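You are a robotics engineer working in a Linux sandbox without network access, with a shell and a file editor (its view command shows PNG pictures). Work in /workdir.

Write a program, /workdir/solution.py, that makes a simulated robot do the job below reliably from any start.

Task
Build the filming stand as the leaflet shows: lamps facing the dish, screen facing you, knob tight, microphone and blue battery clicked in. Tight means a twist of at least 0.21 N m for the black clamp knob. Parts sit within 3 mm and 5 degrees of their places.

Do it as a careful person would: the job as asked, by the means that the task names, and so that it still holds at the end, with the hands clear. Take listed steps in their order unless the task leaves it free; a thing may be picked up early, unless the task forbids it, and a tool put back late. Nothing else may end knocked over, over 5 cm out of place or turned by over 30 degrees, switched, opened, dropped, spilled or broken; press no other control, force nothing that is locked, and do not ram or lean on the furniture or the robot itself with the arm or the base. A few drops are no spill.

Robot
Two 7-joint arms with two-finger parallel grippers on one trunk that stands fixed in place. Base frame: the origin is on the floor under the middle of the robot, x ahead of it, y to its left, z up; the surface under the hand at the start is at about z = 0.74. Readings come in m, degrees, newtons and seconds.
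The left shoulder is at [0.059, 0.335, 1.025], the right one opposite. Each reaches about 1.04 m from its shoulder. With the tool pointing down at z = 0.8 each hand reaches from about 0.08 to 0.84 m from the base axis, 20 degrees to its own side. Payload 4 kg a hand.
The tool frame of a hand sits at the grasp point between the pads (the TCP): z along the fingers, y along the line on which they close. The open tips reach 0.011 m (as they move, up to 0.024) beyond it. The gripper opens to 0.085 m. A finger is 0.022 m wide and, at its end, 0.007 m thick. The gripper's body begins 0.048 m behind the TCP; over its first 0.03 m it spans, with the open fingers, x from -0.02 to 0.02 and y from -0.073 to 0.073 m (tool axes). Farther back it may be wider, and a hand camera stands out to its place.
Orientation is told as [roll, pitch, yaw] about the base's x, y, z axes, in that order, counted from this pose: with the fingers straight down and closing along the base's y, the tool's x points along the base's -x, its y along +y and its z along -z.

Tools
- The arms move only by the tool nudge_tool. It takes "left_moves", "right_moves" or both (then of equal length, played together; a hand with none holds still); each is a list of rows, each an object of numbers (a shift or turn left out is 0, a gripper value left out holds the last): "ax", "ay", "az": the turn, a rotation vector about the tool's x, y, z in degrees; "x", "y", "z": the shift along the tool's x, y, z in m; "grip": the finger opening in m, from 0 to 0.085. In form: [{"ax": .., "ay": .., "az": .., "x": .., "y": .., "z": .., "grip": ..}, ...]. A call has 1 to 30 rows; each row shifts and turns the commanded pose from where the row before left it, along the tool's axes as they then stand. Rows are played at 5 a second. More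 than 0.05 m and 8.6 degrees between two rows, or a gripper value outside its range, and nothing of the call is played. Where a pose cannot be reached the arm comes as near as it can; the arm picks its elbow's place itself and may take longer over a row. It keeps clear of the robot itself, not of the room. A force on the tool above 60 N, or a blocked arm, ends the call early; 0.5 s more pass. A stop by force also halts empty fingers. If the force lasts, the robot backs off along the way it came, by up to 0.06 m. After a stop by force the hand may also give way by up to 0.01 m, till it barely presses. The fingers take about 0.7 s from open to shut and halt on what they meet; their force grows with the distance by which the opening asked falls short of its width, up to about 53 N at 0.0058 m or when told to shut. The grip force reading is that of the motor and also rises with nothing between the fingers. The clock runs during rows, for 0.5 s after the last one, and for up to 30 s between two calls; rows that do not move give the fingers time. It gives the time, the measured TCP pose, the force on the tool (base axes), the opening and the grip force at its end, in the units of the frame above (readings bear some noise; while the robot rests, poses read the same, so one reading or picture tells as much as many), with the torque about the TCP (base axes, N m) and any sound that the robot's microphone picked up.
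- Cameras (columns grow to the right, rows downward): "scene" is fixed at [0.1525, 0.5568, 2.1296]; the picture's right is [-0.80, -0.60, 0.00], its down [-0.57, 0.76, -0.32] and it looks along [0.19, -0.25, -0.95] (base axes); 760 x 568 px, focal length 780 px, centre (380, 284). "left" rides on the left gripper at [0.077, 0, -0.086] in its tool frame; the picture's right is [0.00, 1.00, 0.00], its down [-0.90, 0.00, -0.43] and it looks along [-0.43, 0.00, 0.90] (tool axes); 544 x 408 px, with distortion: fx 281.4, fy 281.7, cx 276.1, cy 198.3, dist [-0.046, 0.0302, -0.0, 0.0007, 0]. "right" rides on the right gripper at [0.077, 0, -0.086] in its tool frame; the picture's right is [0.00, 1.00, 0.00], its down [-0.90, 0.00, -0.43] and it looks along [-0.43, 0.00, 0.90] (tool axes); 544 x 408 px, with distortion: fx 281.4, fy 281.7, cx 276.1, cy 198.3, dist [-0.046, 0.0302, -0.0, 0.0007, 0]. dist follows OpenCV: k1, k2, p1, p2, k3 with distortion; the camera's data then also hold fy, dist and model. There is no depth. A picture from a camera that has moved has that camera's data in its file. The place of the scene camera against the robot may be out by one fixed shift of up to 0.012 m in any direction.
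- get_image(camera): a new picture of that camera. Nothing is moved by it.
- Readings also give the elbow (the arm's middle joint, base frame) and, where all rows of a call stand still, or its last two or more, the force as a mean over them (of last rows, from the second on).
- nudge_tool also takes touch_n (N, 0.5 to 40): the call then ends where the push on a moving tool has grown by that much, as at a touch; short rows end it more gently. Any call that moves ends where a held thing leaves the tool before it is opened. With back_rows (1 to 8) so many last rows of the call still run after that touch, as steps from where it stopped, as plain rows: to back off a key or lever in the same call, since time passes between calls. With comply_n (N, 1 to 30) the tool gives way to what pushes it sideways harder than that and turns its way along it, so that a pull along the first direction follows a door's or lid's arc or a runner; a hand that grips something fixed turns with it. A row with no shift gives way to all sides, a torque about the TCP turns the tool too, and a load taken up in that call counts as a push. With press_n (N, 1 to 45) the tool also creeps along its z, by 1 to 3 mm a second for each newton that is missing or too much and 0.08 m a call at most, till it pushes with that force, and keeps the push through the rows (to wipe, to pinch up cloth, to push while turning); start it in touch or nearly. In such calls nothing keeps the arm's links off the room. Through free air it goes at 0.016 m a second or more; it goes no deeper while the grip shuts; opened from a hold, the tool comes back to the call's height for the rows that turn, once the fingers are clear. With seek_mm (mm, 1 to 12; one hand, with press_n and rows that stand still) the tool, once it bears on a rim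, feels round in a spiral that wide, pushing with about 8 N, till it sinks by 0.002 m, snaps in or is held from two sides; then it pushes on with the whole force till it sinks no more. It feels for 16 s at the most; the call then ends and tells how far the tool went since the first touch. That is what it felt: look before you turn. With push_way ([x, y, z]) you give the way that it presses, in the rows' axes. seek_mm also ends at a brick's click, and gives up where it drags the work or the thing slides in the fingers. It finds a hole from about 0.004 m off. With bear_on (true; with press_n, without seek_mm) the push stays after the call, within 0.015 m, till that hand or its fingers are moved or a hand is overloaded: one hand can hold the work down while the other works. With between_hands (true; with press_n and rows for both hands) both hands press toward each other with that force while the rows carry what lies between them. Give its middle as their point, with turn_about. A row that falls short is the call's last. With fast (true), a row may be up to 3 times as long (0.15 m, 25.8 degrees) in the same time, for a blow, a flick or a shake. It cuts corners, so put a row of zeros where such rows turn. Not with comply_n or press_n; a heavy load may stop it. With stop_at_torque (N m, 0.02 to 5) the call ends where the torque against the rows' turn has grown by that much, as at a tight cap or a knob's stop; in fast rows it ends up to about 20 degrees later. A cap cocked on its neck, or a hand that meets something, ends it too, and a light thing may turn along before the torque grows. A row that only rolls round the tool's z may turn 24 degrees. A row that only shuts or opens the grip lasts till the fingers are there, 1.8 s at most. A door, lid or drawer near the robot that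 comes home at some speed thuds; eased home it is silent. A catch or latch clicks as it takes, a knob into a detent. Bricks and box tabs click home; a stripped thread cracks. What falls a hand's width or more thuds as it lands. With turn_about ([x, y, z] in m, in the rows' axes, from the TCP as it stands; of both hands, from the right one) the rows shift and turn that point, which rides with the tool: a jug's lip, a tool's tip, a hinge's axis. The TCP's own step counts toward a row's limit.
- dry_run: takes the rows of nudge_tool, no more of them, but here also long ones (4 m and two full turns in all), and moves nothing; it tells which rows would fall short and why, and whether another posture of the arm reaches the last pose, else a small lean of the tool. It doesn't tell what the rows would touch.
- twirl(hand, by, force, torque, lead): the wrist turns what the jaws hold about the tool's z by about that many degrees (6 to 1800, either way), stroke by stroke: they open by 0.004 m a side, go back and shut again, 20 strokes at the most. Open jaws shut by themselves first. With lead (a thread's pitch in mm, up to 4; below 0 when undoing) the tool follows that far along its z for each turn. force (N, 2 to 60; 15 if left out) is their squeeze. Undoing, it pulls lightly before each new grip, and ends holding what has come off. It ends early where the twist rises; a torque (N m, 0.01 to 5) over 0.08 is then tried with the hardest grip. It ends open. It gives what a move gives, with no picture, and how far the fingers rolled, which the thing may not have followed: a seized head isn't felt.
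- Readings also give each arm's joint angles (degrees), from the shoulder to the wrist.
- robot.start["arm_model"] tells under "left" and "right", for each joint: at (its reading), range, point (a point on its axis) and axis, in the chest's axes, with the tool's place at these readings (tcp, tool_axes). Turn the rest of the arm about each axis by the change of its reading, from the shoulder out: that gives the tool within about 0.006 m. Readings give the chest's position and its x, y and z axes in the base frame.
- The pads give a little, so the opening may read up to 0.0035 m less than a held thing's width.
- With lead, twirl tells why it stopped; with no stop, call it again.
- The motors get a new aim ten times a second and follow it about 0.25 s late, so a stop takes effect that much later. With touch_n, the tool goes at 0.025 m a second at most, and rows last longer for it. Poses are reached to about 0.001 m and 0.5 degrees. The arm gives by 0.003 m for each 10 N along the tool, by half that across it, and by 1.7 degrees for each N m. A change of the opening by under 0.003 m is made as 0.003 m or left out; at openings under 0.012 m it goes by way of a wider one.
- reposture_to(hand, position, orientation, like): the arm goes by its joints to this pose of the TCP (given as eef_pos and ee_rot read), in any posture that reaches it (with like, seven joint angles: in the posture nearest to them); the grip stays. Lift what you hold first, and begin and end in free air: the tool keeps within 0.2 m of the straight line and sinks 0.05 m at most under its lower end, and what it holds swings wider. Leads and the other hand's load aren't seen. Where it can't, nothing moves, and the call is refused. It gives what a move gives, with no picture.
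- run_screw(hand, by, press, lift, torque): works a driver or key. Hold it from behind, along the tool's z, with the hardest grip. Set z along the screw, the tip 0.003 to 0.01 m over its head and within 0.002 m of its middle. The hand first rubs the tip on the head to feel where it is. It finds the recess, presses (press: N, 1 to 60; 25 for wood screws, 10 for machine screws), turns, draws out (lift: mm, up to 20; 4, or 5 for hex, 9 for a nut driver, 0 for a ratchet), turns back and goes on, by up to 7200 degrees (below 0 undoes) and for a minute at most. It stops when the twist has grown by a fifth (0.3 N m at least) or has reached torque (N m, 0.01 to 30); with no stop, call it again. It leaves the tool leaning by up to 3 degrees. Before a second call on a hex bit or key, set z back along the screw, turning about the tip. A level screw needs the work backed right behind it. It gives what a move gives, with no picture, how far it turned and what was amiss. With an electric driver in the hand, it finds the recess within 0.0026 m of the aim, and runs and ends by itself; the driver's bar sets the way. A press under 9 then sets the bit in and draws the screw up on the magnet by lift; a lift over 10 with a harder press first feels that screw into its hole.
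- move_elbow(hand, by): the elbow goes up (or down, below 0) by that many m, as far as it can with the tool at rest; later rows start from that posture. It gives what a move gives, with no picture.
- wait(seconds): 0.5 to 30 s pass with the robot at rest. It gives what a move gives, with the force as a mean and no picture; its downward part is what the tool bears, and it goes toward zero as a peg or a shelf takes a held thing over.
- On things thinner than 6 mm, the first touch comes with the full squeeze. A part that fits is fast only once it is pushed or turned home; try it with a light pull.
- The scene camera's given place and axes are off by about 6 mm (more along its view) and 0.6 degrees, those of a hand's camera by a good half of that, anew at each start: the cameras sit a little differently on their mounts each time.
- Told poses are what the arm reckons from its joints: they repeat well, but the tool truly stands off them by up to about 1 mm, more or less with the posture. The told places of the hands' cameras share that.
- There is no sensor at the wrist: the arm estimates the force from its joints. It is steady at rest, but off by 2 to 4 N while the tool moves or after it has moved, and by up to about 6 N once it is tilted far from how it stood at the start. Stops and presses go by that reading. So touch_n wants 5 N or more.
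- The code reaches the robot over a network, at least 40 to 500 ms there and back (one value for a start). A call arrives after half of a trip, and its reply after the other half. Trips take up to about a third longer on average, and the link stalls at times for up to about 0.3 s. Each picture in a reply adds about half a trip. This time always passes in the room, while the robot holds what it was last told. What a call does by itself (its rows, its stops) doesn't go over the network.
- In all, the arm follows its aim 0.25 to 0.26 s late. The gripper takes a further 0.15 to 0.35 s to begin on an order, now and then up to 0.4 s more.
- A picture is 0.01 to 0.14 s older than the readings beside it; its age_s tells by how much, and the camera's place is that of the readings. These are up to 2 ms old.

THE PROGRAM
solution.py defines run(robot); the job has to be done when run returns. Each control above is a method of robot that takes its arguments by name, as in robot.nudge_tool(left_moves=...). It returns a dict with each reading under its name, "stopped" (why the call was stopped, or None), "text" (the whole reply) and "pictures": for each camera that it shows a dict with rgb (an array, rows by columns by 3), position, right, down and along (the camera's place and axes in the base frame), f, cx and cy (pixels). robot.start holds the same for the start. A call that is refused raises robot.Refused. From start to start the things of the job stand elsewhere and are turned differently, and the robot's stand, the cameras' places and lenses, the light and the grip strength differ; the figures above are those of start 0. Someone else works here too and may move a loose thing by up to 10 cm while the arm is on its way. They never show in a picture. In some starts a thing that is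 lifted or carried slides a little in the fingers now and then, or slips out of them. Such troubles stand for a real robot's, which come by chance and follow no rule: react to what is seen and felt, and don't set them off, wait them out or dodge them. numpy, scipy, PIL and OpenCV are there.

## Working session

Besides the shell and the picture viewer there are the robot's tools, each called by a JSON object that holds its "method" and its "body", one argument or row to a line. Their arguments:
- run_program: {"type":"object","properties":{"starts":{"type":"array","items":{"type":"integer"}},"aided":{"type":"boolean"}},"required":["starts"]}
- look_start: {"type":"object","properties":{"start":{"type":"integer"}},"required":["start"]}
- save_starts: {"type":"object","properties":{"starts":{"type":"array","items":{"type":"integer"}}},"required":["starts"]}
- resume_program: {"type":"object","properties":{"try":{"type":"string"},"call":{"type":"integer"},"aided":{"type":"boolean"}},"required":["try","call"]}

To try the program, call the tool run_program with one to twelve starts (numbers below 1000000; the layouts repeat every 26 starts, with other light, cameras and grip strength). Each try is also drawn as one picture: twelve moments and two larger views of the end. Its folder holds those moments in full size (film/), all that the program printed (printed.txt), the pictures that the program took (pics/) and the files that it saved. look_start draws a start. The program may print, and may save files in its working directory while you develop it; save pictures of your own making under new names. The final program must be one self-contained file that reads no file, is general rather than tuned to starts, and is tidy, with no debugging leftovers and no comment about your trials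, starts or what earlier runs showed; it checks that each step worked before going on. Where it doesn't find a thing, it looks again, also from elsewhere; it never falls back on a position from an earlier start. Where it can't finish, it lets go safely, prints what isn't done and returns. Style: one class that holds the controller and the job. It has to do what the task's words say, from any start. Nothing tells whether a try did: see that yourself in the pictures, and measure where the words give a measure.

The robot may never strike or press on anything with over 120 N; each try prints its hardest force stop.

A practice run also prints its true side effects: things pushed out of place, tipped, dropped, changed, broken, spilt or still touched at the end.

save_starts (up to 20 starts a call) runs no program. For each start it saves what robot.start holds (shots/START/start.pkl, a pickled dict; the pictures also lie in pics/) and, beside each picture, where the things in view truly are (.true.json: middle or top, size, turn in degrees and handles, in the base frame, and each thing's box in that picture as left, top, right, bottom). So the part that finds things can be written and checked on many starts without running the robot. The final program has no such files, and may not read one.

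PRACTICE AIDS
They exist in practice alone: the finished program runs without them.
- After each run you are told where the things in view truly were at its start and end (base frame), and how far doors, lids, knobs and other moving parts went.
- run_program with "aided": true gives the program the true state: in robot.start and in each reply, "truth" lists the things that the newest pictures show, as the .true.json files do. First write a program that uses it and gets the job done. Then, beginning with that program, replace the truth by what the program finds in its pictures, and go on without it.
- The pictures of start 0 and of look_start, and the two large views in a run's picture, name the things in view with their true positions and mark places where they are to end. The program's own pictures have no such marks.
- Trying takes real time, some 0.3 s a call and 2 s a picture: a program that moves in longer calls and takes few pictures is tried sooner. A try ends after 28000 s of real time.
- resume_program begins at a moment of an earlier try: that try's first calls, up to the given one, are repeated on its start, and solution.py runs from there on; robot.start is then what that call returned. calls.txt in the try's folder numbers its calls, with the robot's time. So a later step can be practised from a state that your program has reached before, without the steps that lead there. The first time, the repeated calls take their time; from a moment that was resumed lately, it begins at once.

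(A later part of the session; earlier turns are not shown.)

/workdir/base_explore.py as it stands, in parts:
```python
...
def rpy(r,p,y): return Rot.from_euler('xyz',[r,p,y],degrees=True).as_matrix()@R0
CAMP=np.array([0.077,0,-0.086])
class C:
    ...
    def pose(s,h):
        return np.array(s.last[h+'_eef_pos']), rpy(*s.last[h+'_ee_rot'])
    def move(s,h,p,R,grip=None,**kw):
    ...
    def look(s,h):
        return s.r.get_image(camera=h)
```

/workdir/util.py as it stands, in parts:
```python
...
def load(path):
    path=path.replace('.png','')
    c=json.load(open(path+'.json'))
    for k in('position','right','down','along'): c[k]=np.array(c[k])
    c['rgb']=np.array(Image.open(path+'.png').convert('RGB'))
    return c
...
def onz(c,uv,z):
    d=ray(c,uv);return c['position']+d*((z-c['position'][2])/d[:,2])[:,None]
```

View /workdir/tmp/leaf0.png

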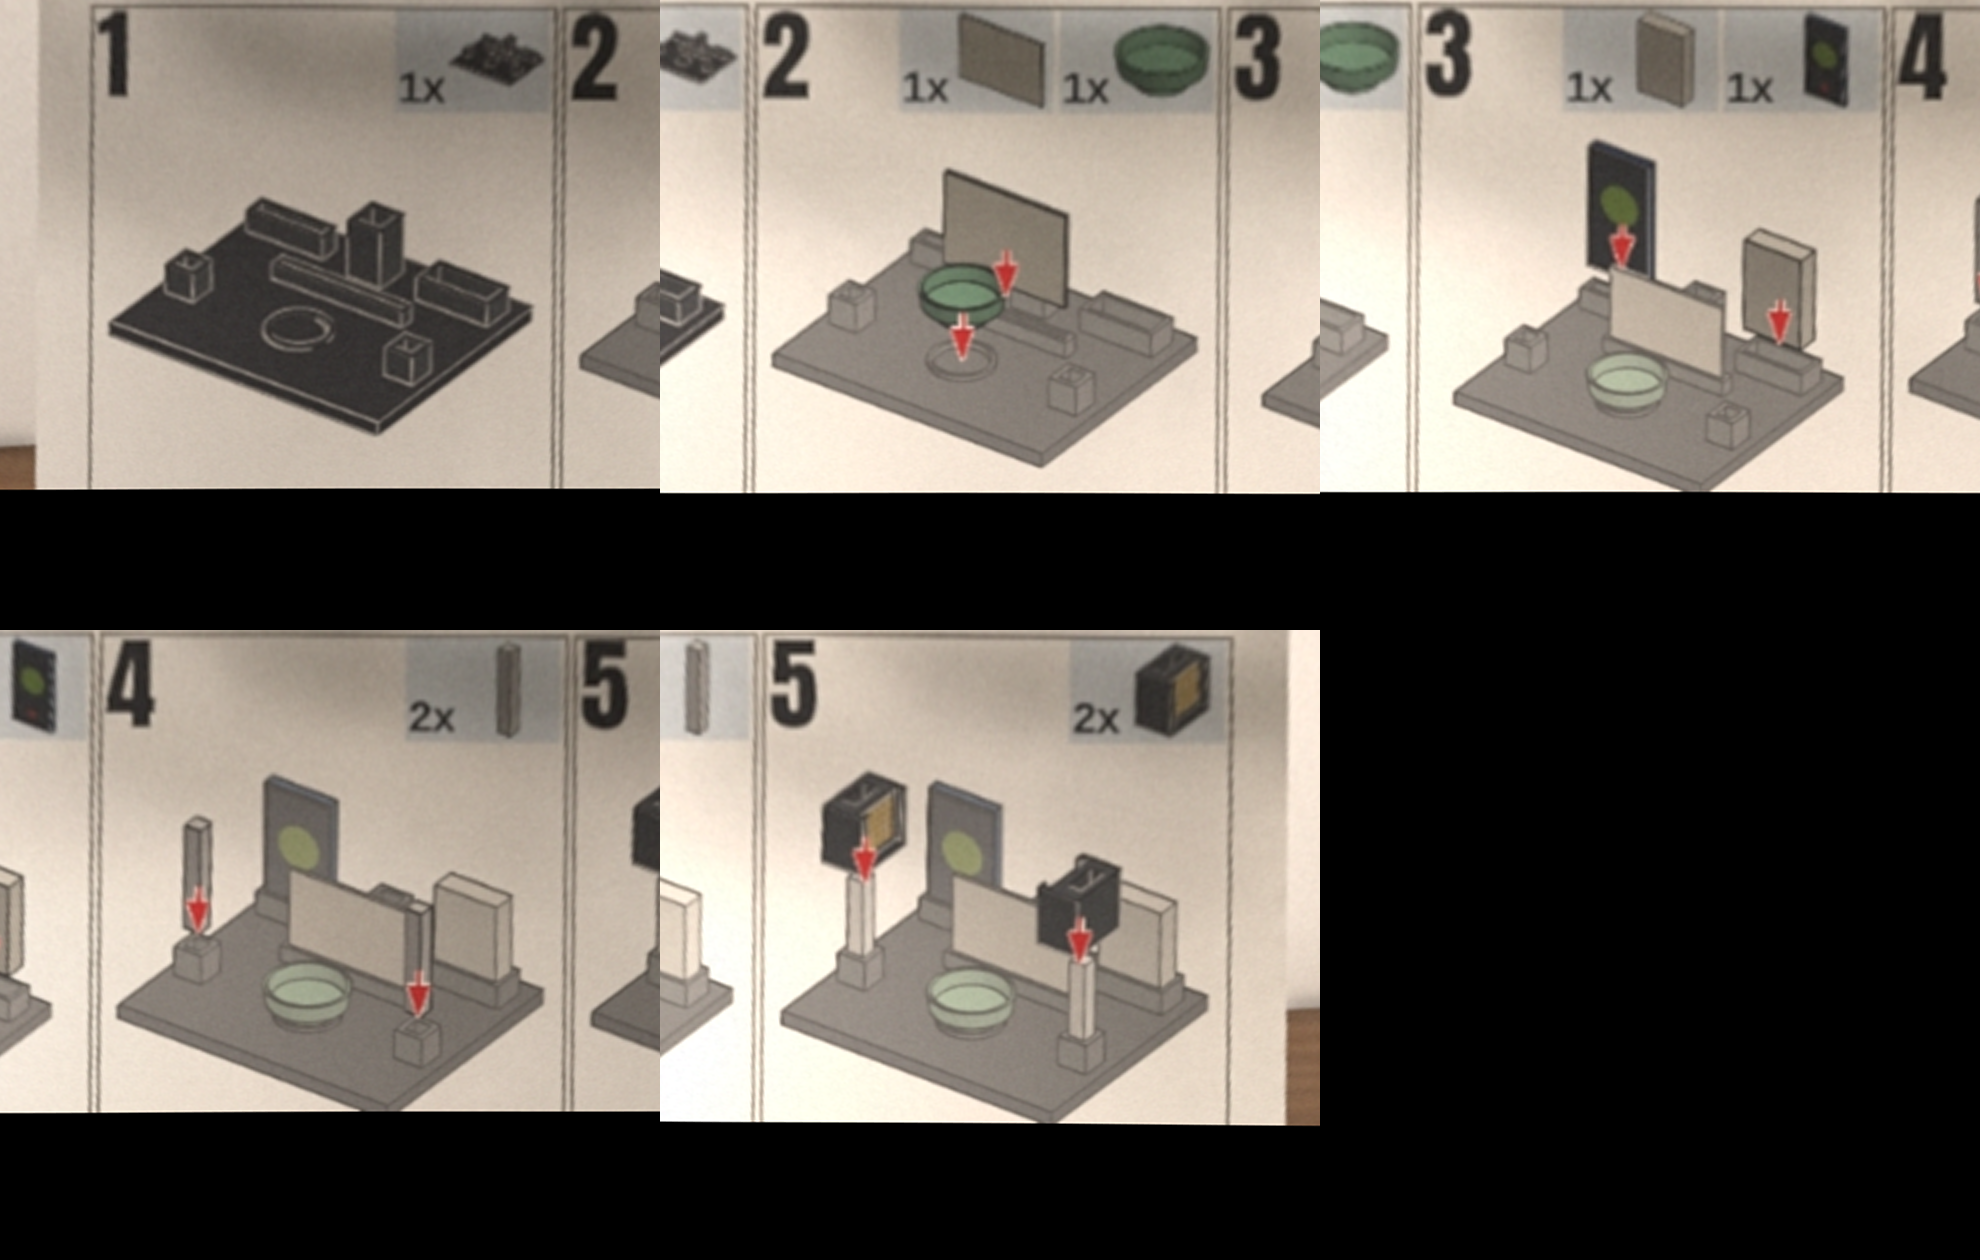

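View /workdir/tmp/leaf1.png

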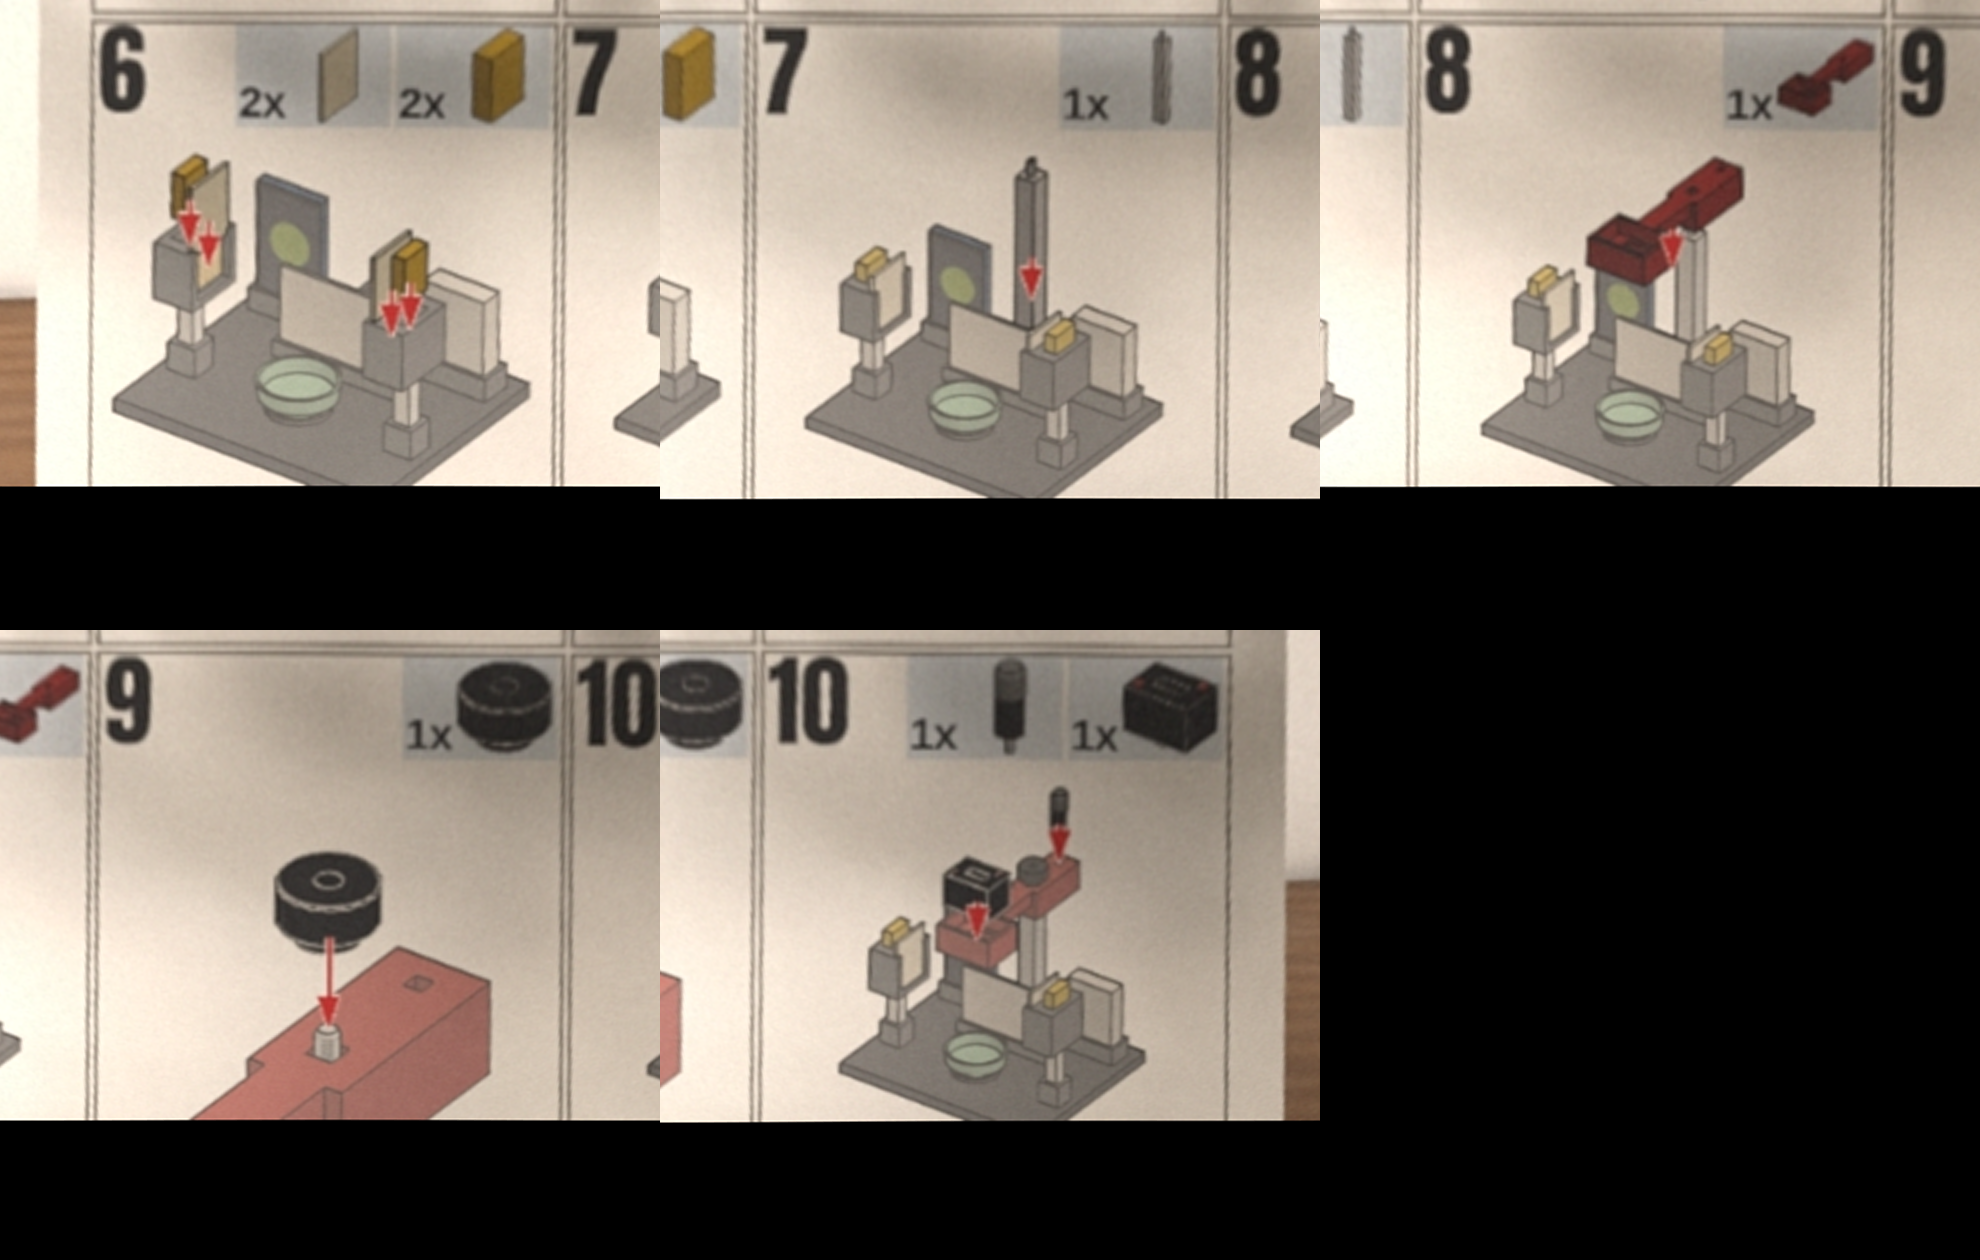

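View /workdir/tmp/leaf2.png

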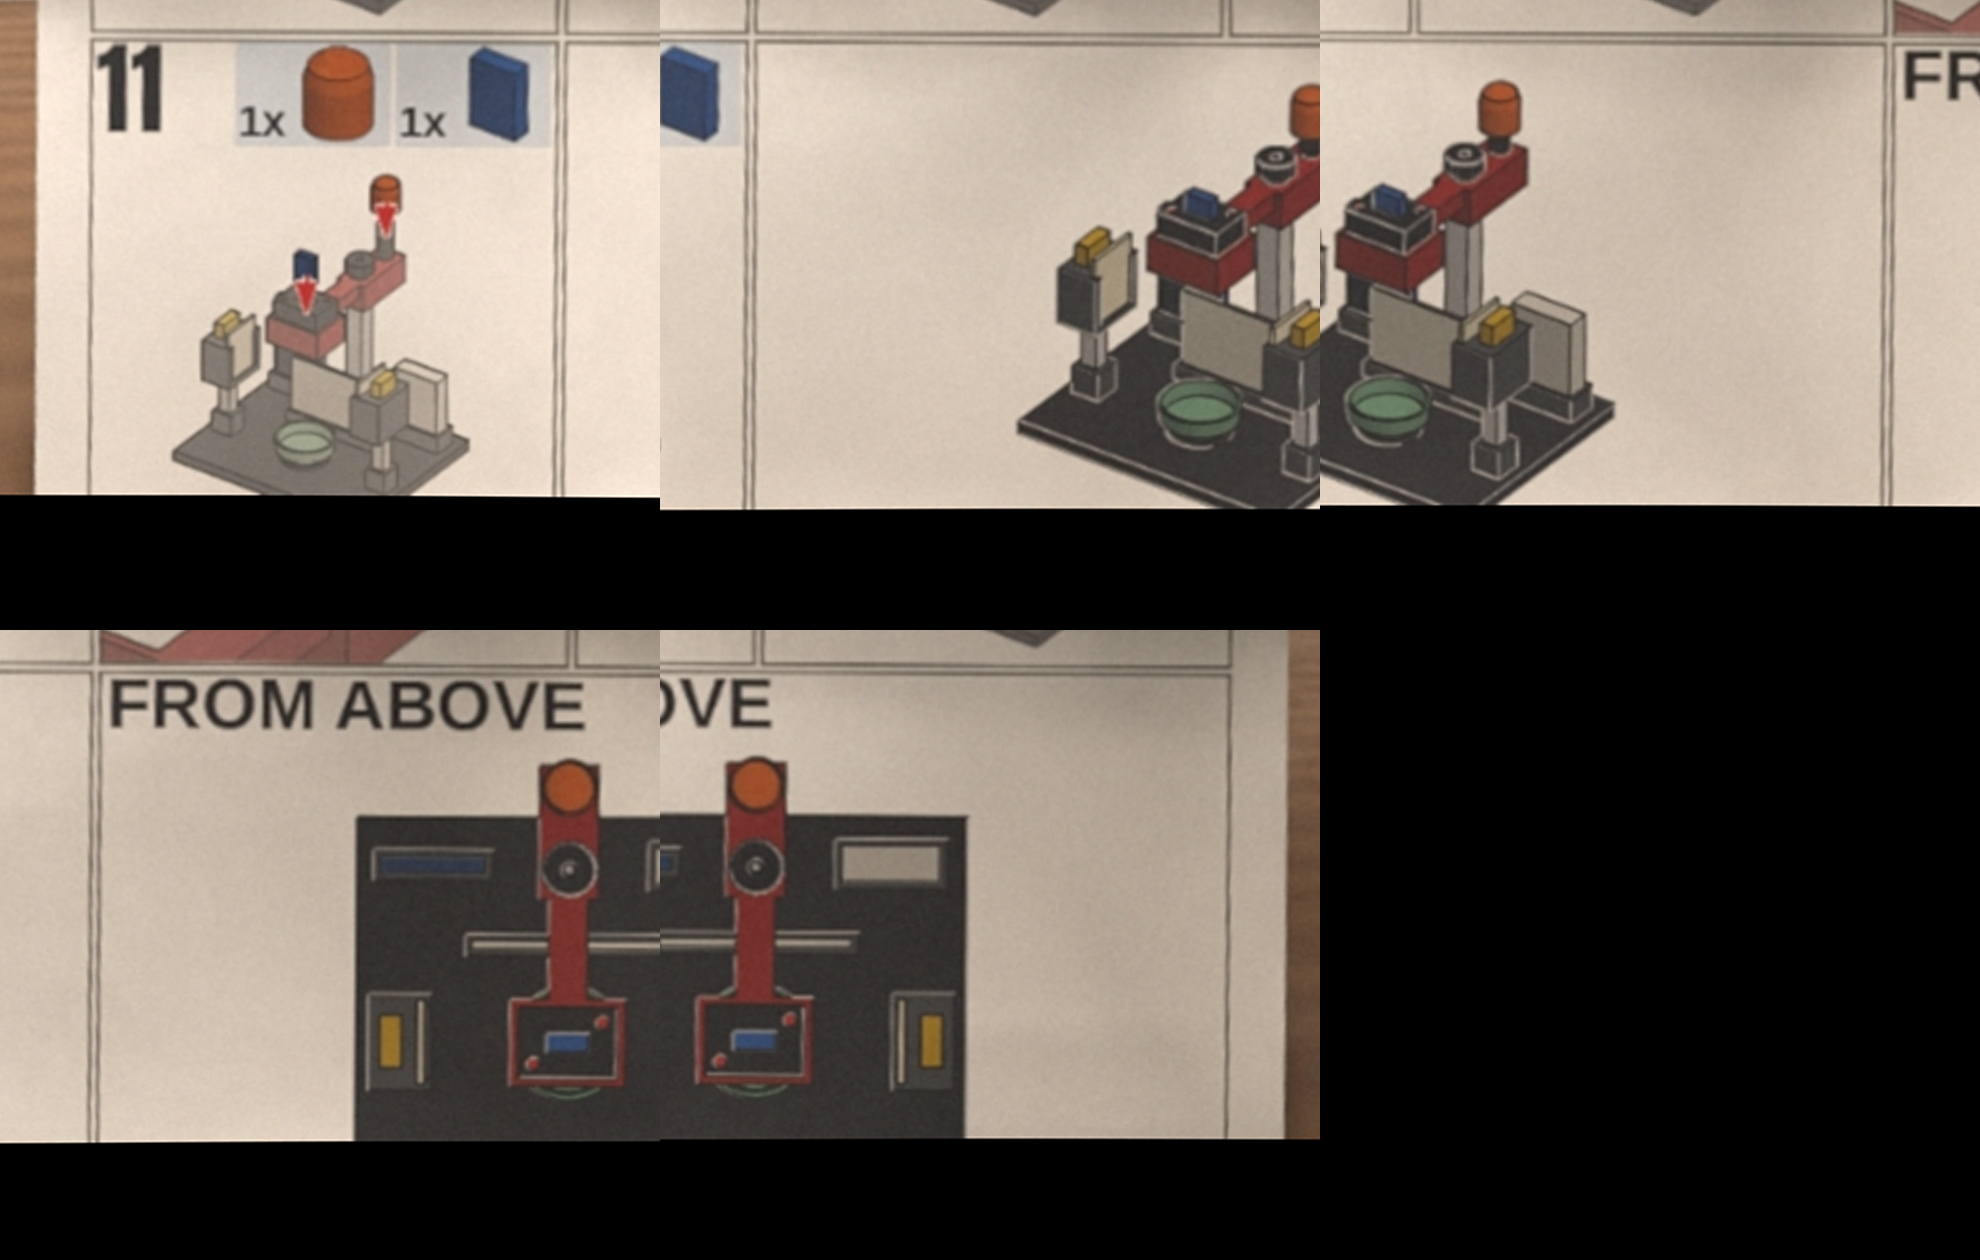

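```bash
cd /workdir
python3 -c "
from PIL import Image
im=Image.new('RGB',(544*3,250*5))
for i,s in enumerate([1,2,3,4,5,6,7,8,9,10,12,13,14,21,23]):
    im.paste(Image.open(f'shots/{s}/pics/000_right.png').crop((0,0,544,250)),((i%3)*544,(i//3)*250))
im.save('tmp/m.png')
import json
for s in range(0,30,3):
    for h in ('left','right'):
        c=json.load(open(f'shots/{s}/pics/000_{h}.json')); print(s,h,c['f'],c['fy'],c['cx'],c['cy'],c['dist'])
"
```

```text
0 left 281.4 281.7 276.1 198.3 [-0.046, 0.0302, -0.0, 0.0007, 0]
0 right 281.4 281.7 276.1 198.3 [-0.046, 0.0302, -0.0, 0.0007, 0]
3 left 281.4 281.7 276.1 198.3 [-0.046, 0.0302, -0.0, 0.0007, 0]
3 right 281.4 281.7 276.1 198.3 [-0.046, 0.0302, -0.0, 0.0007, 0]
6 left 281.4 281.7 276.1 198.3 [-0.046, 0.0302, -0.0, 0.0007, 0]
6 right 281.4 281.7 276.1 198.3 [-0.046, 0.0302, -0.0, 0.0007, 0]
9 left 281.4 281.7 276.1 198.3 [-0.046, 0.0302, -0.0, 0.0007, 0]
9 right 281.4 281.7 276.1 198.3 [-0.046, 0.0302, -0.0, 0.0007, 0]
12 left 281.4 281.7 276.1 198.3 [-0.046, 0.0302, -0.0, 0.0007, 0]
12 right 281.4 281.7 276.1 198.3 [-0.046, 0.0302, -0.0, 0.0007, 0]
15 left 281.4 281.7 276.1 198.3 [-0.046, 0.0302, -0.0, 0.0007, 0]
15 right 281.4 281.7 276.1 198.3 [-0.046, 0.0302, -0.0, 0.0007, 0]
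18 left 281.4 281.7 276.1 198.3 [-0.046, 0.0302, -0.0, 0.0007, 0]
18 right 281.4 281.7 276.1 198.3 [-0.046, 0.0302, -0.0, 0.0007, 0]
21 left 281.4 281.7 276.1 198.3 [-0.046, 0.0302, -0.0, 0.0007, 0]
21 right 281.4 281.7 276.1 198.3 [-0.046, 0.0302, -0.0, 0.0007, 0]
24 left 281.4 281.7 276.1 198.3 [-0.046, 0.0302, -0.0, 0.0007, 0]
24 right 281.4 281.7 276.1 198.3 [-0.046, 0.0302, -0.0, 0.0007, 0]
27 left 281.4 281.7 276.1 198.3 [-0.046, 0.0302, -0.0, 0.0007, 0]
27 right 281.4 281.7 276.1 198.3 [-0.046, 0.0302, -0.0, 0.0007, 0]
```

View /workdir/tmp/m.png

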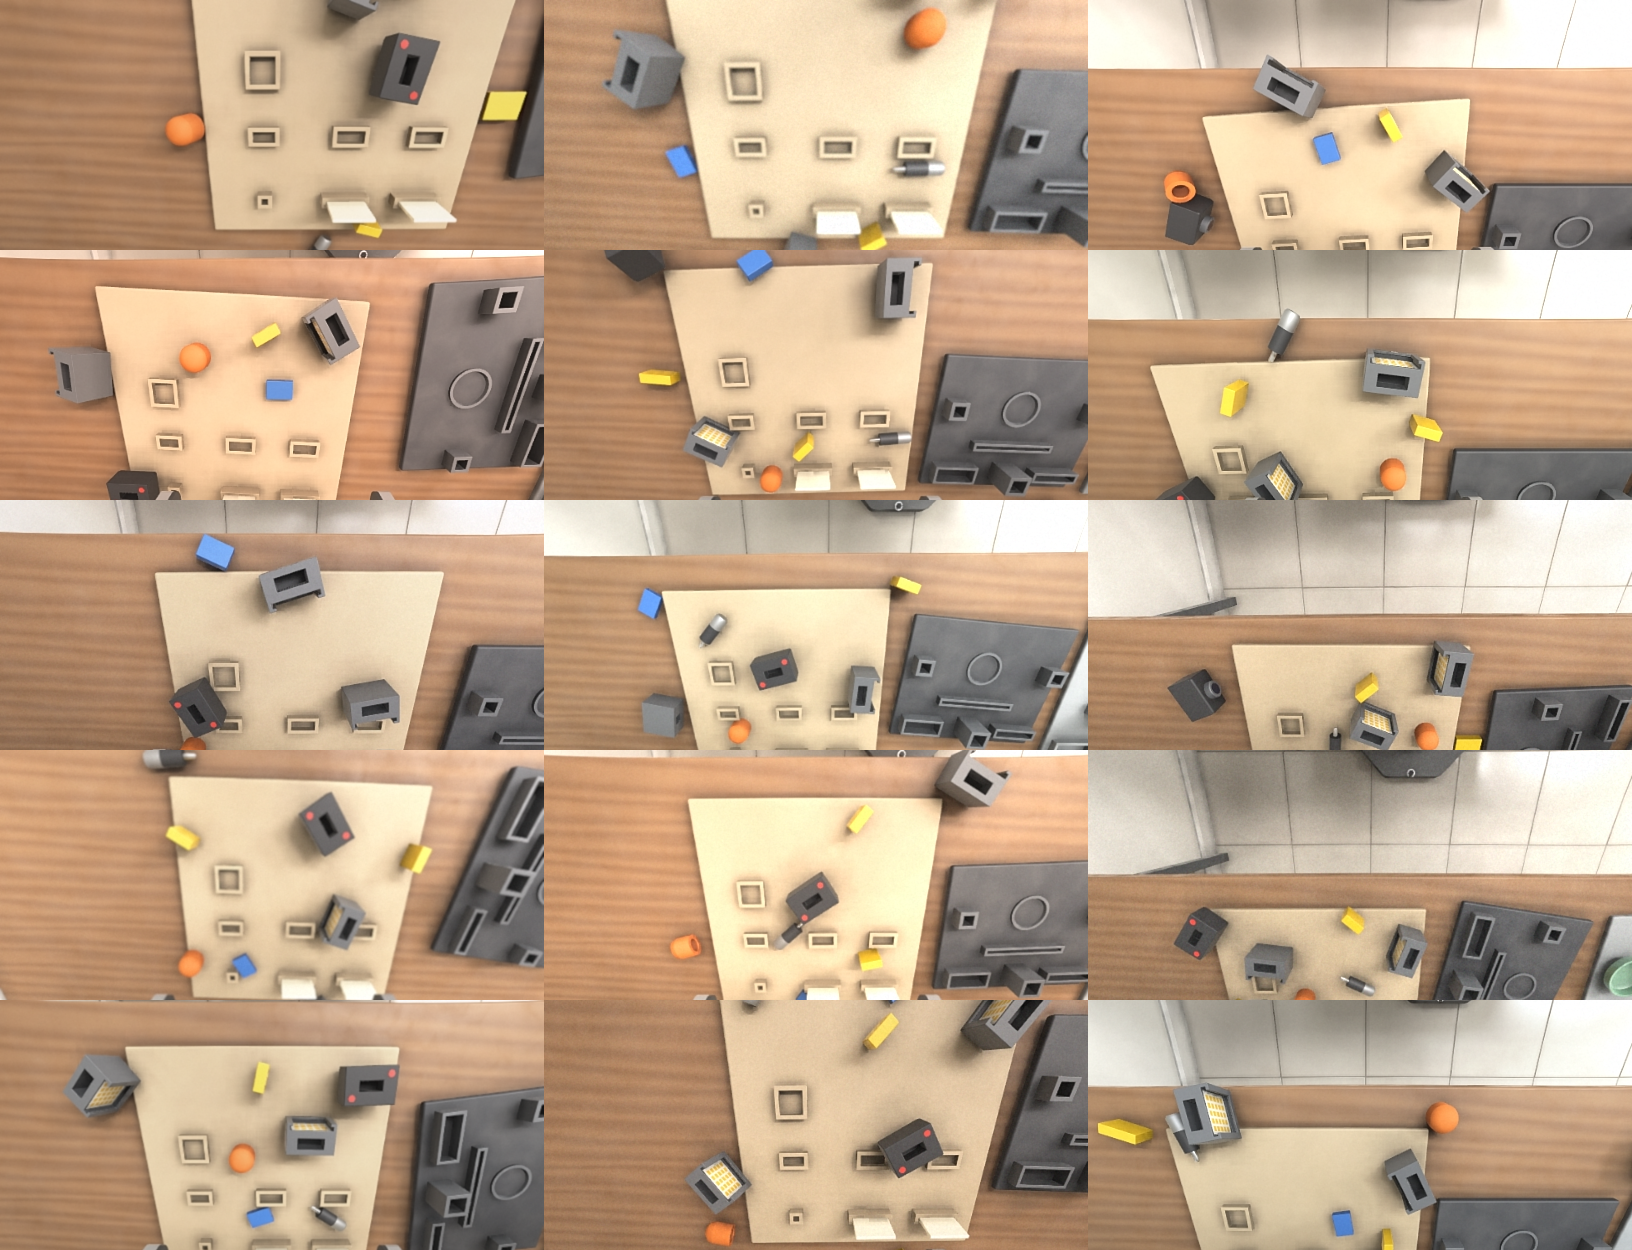

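```bash
cd /workdir; python3 -c "
from util import *
for s in (4,8):
    r=load(f'shots/{s}/pics/000_right'); l=load(f'shots/{s}/pics/000_left')
    print(r['position'],l['position'])
    Image.fromarray(np.hstack([r['rgb'],l['rgb']])).save(f'tmp/s{s}.png')
a=np.vstack([np.array(Image.open(f'tmp/s{s}.png')) for s in (4,8)]);Image.fromarray(a).save('tmp/m.png')
r=load('shots/8/pics/000_right');print(onz(r,[(168,129),(105,103)],0.755))
s=load('shots/8/pics/000_scene');print(onz(s,[(276,488)],0.76))
import json
for t in json.load(open('shots/8/pics/000_scene.true.json'))['things']: print(t['name'],t['centre'],t['yaw'],t['tilt'])
"
```

```text
[ 0.3896 -0.2792  1.1076] [0.3741 0.0864 1.1226]
[ 0.395  -0.2695  1.1616] [0.4505 0.128  1.0952]
[[ 0.4789983  -0.42554244  0.755     ]
 [ 0.4424026  -0.50872383  0.755     ]]
[[0.44622222 0.36233374 0.76      ]]
camera stand base [0.567, -0.02, 0.772] -95.0 0
small tasting dish [0.424, 0.214, 0.763] 165.0 0
white reflector card [0.61, 0.365, 0.79] -91.0 0
blue monitor [0.608, 0.21, 0.807] -91.0 0
white power bank [0.751, 0.259, 0.782] 94.0 0
square column [0.69, 0.394, 0.843] -91.0 0
red boom [0.514, 0.323, 0.766] 179.0 0
small black camera [0.528, -0.333, 0.773] -75.0 0
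orange windshield [0.641, -0.403, 0.768] -107.0 0
lamp stalk [0.689, 0.309, 0.795] -91.0 0
grey lamp head [0.562, -0.205, 0.775] 176.0 0
yellow lamp battery [0.417, -0.155, 0.76] 71.0 0
lamp diffuser [0.693, -0.23, 0.781] -90.0 0
lamp stalk [0.688, 0.249, 0.795] -91.0 0
grey lamp head [0.615, -0.528, 0.758] -13.0 90
yellow lamp battery [0.72, -0.533, 0.746] 170.0 90
```

View /workdir/tmp/m.png

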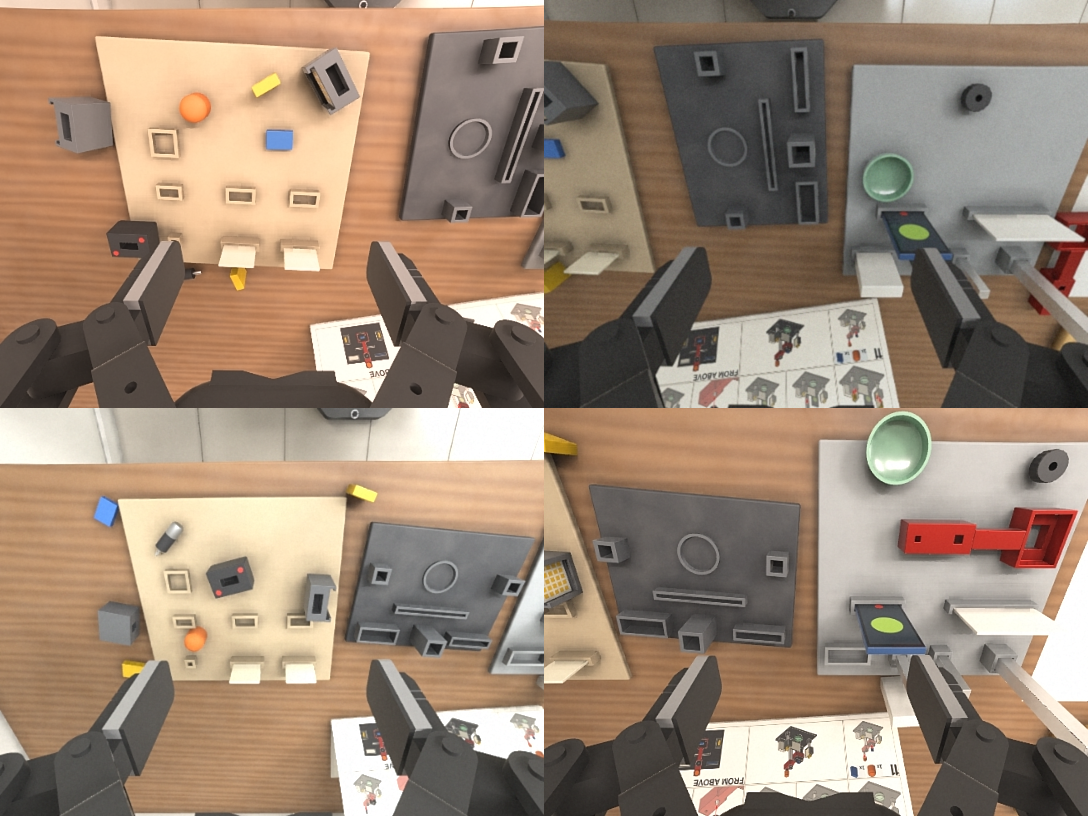

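```bash
cd /workdir; cat base_explore.py > solution.py; cat >> solution.py <<'E'
import json
def view(c,h,tgt,yaw,pitch,dist,safe,log,name,off=0.28):
    R=rpy(0,pitch,yaw)
    d=R@np.array([-off,0,1.]); d/=np.linalg.norm(d)
    p=np.array(tgt)-d*dist-R@CAMP
    q,Q=c.pose(h)
    y0=c.yaw[h]
    hi=max(safe,q[2])
    if q[2]<safe: c.move(h,[q[0],q[1],hi],Q)
    if abs(yaw-y0)>150:
        c.move(h,[(q[0]+p[0])/2,(q[1]+p[1])/2,hi],rpy(0,0,(yaw+y0)/2))
    c.move(h,[p[0],p[1],max(p[2],safe)],R)
    if p[2]<safe: c.move(h,p,R)
    c.yaw[h]=yaw
    c.r.wait(seconds=0.5); 
    r=c.look(h)
    log.append(dict(name=name,hand=h,pic=r['pictures'][h],pos=c.last[h+'_eef_pos'],rot=c.last[h+'_ee_rot'],joints=c.last[h+'_joint angles'],width=c.last[h+'_width']))
def run(robot):
    import builtins
    c=C(robot); c.yaw={'left':0,'right':0}; log=[]
    c.move('left',[0.35,0.45,1.1],rpy(0,0,0))
    T={'head':(0.562,-0.205,0.785),'camera':(0.528,-0.333,0.78),'mic':(0.479,-0.4255,0.758),'blue':(0.442,-0.509,0.745),'wind':(0.641,-0.403,0.77),'headl':(0.615,-0.528,0.76),'yellow':(0.417,-0.155,0.76),'diff':(0.693,-0.26,0.78)}
    for yaw in (0,90,180,270):
        for n,t in T.items():
            if n in('diff',) and yaw in(180,270): continue
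            if n in('headl','wind') and yaw==180: continue
            view(c,'right',t,yaw,-20 if yaw!=180 else -10,0.145,0.83,log,n)
    c.move('right',[0.3,-0.45,1.1],rpy(0,0,180))
    T={'dish':(0.424,0.214,0.765),'knob':(0.446,0.362,0.76),'boom':(0.514,0.323,0.77)}
    for yaw,pitch in ((0,-20),(0,10),(90,-20),(270,-20)):
        for n,t in T.items():
            view(c,'left',t,yaw,pitch,0.15 if n!='boom' else 0.2,0.95,log,n)
    for yaw,pitch,dist in ((270,-10,0.25),(180,0,0.25),(90,-10,0.25),(0,-10,0.25),(0,20,0.22)):
        view(c,'left',(0.567,-0.02,0.76),yaw,pitch,dist,0.95,log,'base')
    for t in ((0.63,0.05,0.77),(0.63,-0.1,0.77),(0.53,0.08,0.77),(0.53,-0.11,0.77),(0.56,-0.02,0.77)):
        view(c,'left',t,0,0,0.15,0.88,log,'basec',off=0.15)
    for n,t,pitch,dist in (('monitor',(0.608,0.21,0.82),-30,0.19),('card',(0.61,0.365,0.80),-20,0.2),('column',(0.69,0.394,0.925),-20,0.14),('column',(0.69,0.394,0.925),-50,0.14),('stalks',(0.689,0.28,0.8),0,0.25),('tray',(0.6,0.3,0.77),0,0.33)):
        view(c,'left',t,0,pitch,dist,0.97,log,n)
    pickle.dump(log,open('log.pkl','wb'))
E
sed -i "s/^        print('move'.*/        if np.linalg.norm(q-p)>0.003 or s.last['stopped']: print('move',h,np.round(p,3),'err',np.round(q-p,4),s.last['stopped'])/" solution.py
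```

```text
(no output)
```

{"method": "run_program", "body": {
  "starts": [8]
}}

```text
start 8: the program ran to its end; ended at 262 s after 242 calls; force stops 0; side effects: none; picture: runs/005_start8/film.png
truly, at the start (base frame, m): camera stand base middle [0.567, -0.02, 0.772], turned -95.0 degrees; small tasting dish middle [0.424, 0.214, 0.763], turned 165.0 degrees; white reflector card middle [0.61, 0.365, 0.79], turned -91.0 degrees; blue monitor middle [0.608, 0.21, 0.807], turned -91.0 degrees; white power bank middle [0.751, 0.259, 0.782], turned 94.0 degrees; square column middle [0.69, 0.394, 0.843], turned -91.0 degrees; red boom middle [0.514, 0.323, 0.766], turned 179.0 degrees; small black camera middle [0.528, -0.333, 0.773], turned -75.0 degrees; orange windshield middle [0.641, -0.403, 0.768], turned -107.0 degrees; lamp stalk middle [0.689, 0.309, 0.795], turned -91.0 degrees; grey lamp head middle [0.562, -0.205, 0.775], turned 176.0 degrees; yellow lamp battery middle [0.417, -0.155, 0.76], turned 71.0 degrees; lamp diffuser middle [0.693, -0.23, 0.781], turned -90.0 degrees; lamp stalk middle [0.688, 0.249, 0.795], turned -91.0 degrees; grey lamp head middle [0.615, -0.528, 0.758], turned -13.0 degrees; yellow lamp battery middle [0.72, -0.533, 0.746], turned 170.0 degrees
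truly, at the end (base frame, m): camera stand base middle [0.567, -0.02, 0.772], turned -95.0 degrees; small tasting dish middle [0.424, 0.214, 0.763], turned 165.0 degrees; white reflector card middle [0.61, 0.365, 0.79], turned -91.0 degrees; blue monitor middle [0.608, 0.21, 0.807], turned -91.0 degrees; white power bank middle [0.751, 0.259, 0.782], turned 94.0 degrees; square column middle [0.69, 0.394, 0.843], turned -91.0 degrees; red boom middle [0.514, 0.323, 0.766], turned 179.0 degrees; small black camera middle [0.528, -0.333, 0.773], turned -75.0 degrees; orange windshield middle [0.641, -0.403, 0.768], turned -107.0 degrees; lamp stalk middle [0.689, 0.309, 0.795], turned -91.0 degrees; grey lamp head middle [0.562, -0.205, 0.775], turned 176.0 degrees; yellow lamp battery middle [0.417, -0.155, 0.76], turned 71.0 degrees; lamp diffuser middle [0.693, -0.23, 0.781], turned -90.0 degrees; lamp stalk middle [0.688, 0.249, 0.795], turned -91.0 degrees; grey lamp head middle [0.615, -0.528, 0.758], turned -13.0 degrees; yellow lamp battery middle [0.72, -0.533, 0.746], turned 170.0 degrees
move right [ 0.562 -0.188  0.848] err [ 0.0577 -0.0278 -0.0023] None
move right [ 0.528 -0.316  0.843] err [0.0911 0.0998 0.0026] None
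move right [ 0.479 -0.408  0.83 ] err [0.1397 0.1914 0.0162] None
move right [ 0.479 -0.408  0.821] err [0.1387 0.1904 0.0247] None
move right [ 0.442 -0.492  0.83 ] err [0.1674 0.2662 0.0151] None
move right [ 0.442 -0.492  0.808] err [0.161  0.2589 0.0352] None
move right [ 0.641 -0.386  0.833] err [-0.038   0.1528  0.0101] None
move right [ 0.615 -0.511  0.83 ] err [-0.0119  0.2761  0.0137] None
move right [ 0.615 -0.511  0.823] err [-0.0119  0.2761  0.0202] None
move right [ 0.417 -0.138  0.83 ] err [ 0.1761 -0.0931  0.0124] None
move right [ 0.417 -0.138  0.823] err [ 0.1665 -0.0892  0.0174] None
move right [ 0.693 -0.243  0.843] err [-0.1094  0.0156 -0.0026] None
move right [ 0.534 -0.205  0.844] err [ 0.0496 -0.0221 -0.0036] None
move right [ 0.5   -0.333  0.839] err [0.0836 0.1059 0.0014] None
move right [ 0.451 -0.426  0.83 ] err [0.1326 0.1984 0.0108] None
move right [ 0.451 -0.426  0.817] err [0.1326 0.1984 0.0234] None
move right [ 0.414 -0.509  0.83 ] err [0.1696 0.2819 0.0108] None
move right [ 0.414 -0.509  0.804] err [0.1696 0.2819 0.0364] None
move right [ 0.389 -0.155  0.83 ] err [ 0.1946 -0.0721  0.0108] None
move right [ 0.389 -0.155  0.819] err [ 0.1946 -0.0721  0.0214] None
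move left [ 0.627 -0.02   0.95 ] err [-0.0246 -0.0001 -0.0002] None
move left [ 0.627 -0.02   0.872] err [-0.0216  0.0002  0.0683] None
move left [ 0.685 -0.1    0.88 ] err [-0.0009  0.0764 -0.0008] None
move left [ 0.685 -0.1    0.832] err [-0.0022  0.0676  0.0416] None
```

```bash
cd /workdir; ls runs/005_start8; mkdir -p data; cp runs/005_start8/log.pkl data/left8.pkl
python3 - <<'E'
s=open('solution.py').read()
s=s.replace("for yaw in (0,90,180,270):","for yaw in (0,-90,-180,-270):").replace("yaw in(180,270)","yaw in(-180,-270)").replace("yaw==180","yaw==-180").replace("yaw!=180","yaw!=-180")
i=s.index("    c.move('right',[0.3,-0.45,1.1]")
s=s[:i]+"""    view(c,'right',(0.58,-0.33,0.76),-270,0,0.33,0.95,log,'tray')
    view(c,'right',(0.58,-0.33,0.76),-90,0,0.33,0.95,log,'tray')
    view(c,'right',(0.58,-0.33,0.76),0,0,0.33,0.95,log,'tray')
    view(c,'right',(0.62,-0.38,0.76),0,0,0.17,0.95,log,'tray')
    view(c,'right',(0.62,-0.27,0.76),0,0,0.17,0.95,log,'tray')
    pickle.dump(log,open('log.pkl','wb'))
"""
open('solution.py','w').write(s)
E
cat > tmp/sheet.py <<'E'
import pickle,sys,numpy as np,cv2
from PIL import Image
L=pickle.load(open(sys.argv[1],'rb')); names=sys.argv[2].split(','); x0,y0,x1,y1=map(int,sys.argv[3].split(',')); z=float(sys.argv[4]); nc=int(sys.argv[5])
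hand=sys.argv[6] if len(sys.argv)>6 else None
T=[cv2.resize(e['pic']['rgb'][y0:y1,x0:x1][::-1,::-1],None,fx=z,fy=z,interpolation=cv2.INTER_CUBIC) for n in names for e in L if e['name']==n and hand in(None,e['hand'])]
while len(T)%nc: T.append(T[0]*0)
Image.fromarray(np.vstack([np.hstack(T[i:i+nc]) for i in range(0,len(T),nc)])).save('tmp/m.png')
E
python3 tmp/sheet.py data/left8.pkl base,basec 60,0,490,290 1.2 3
```

```text
calls.txt
film
film.png
log.pkl
pics
printed.txt
solution.py
```

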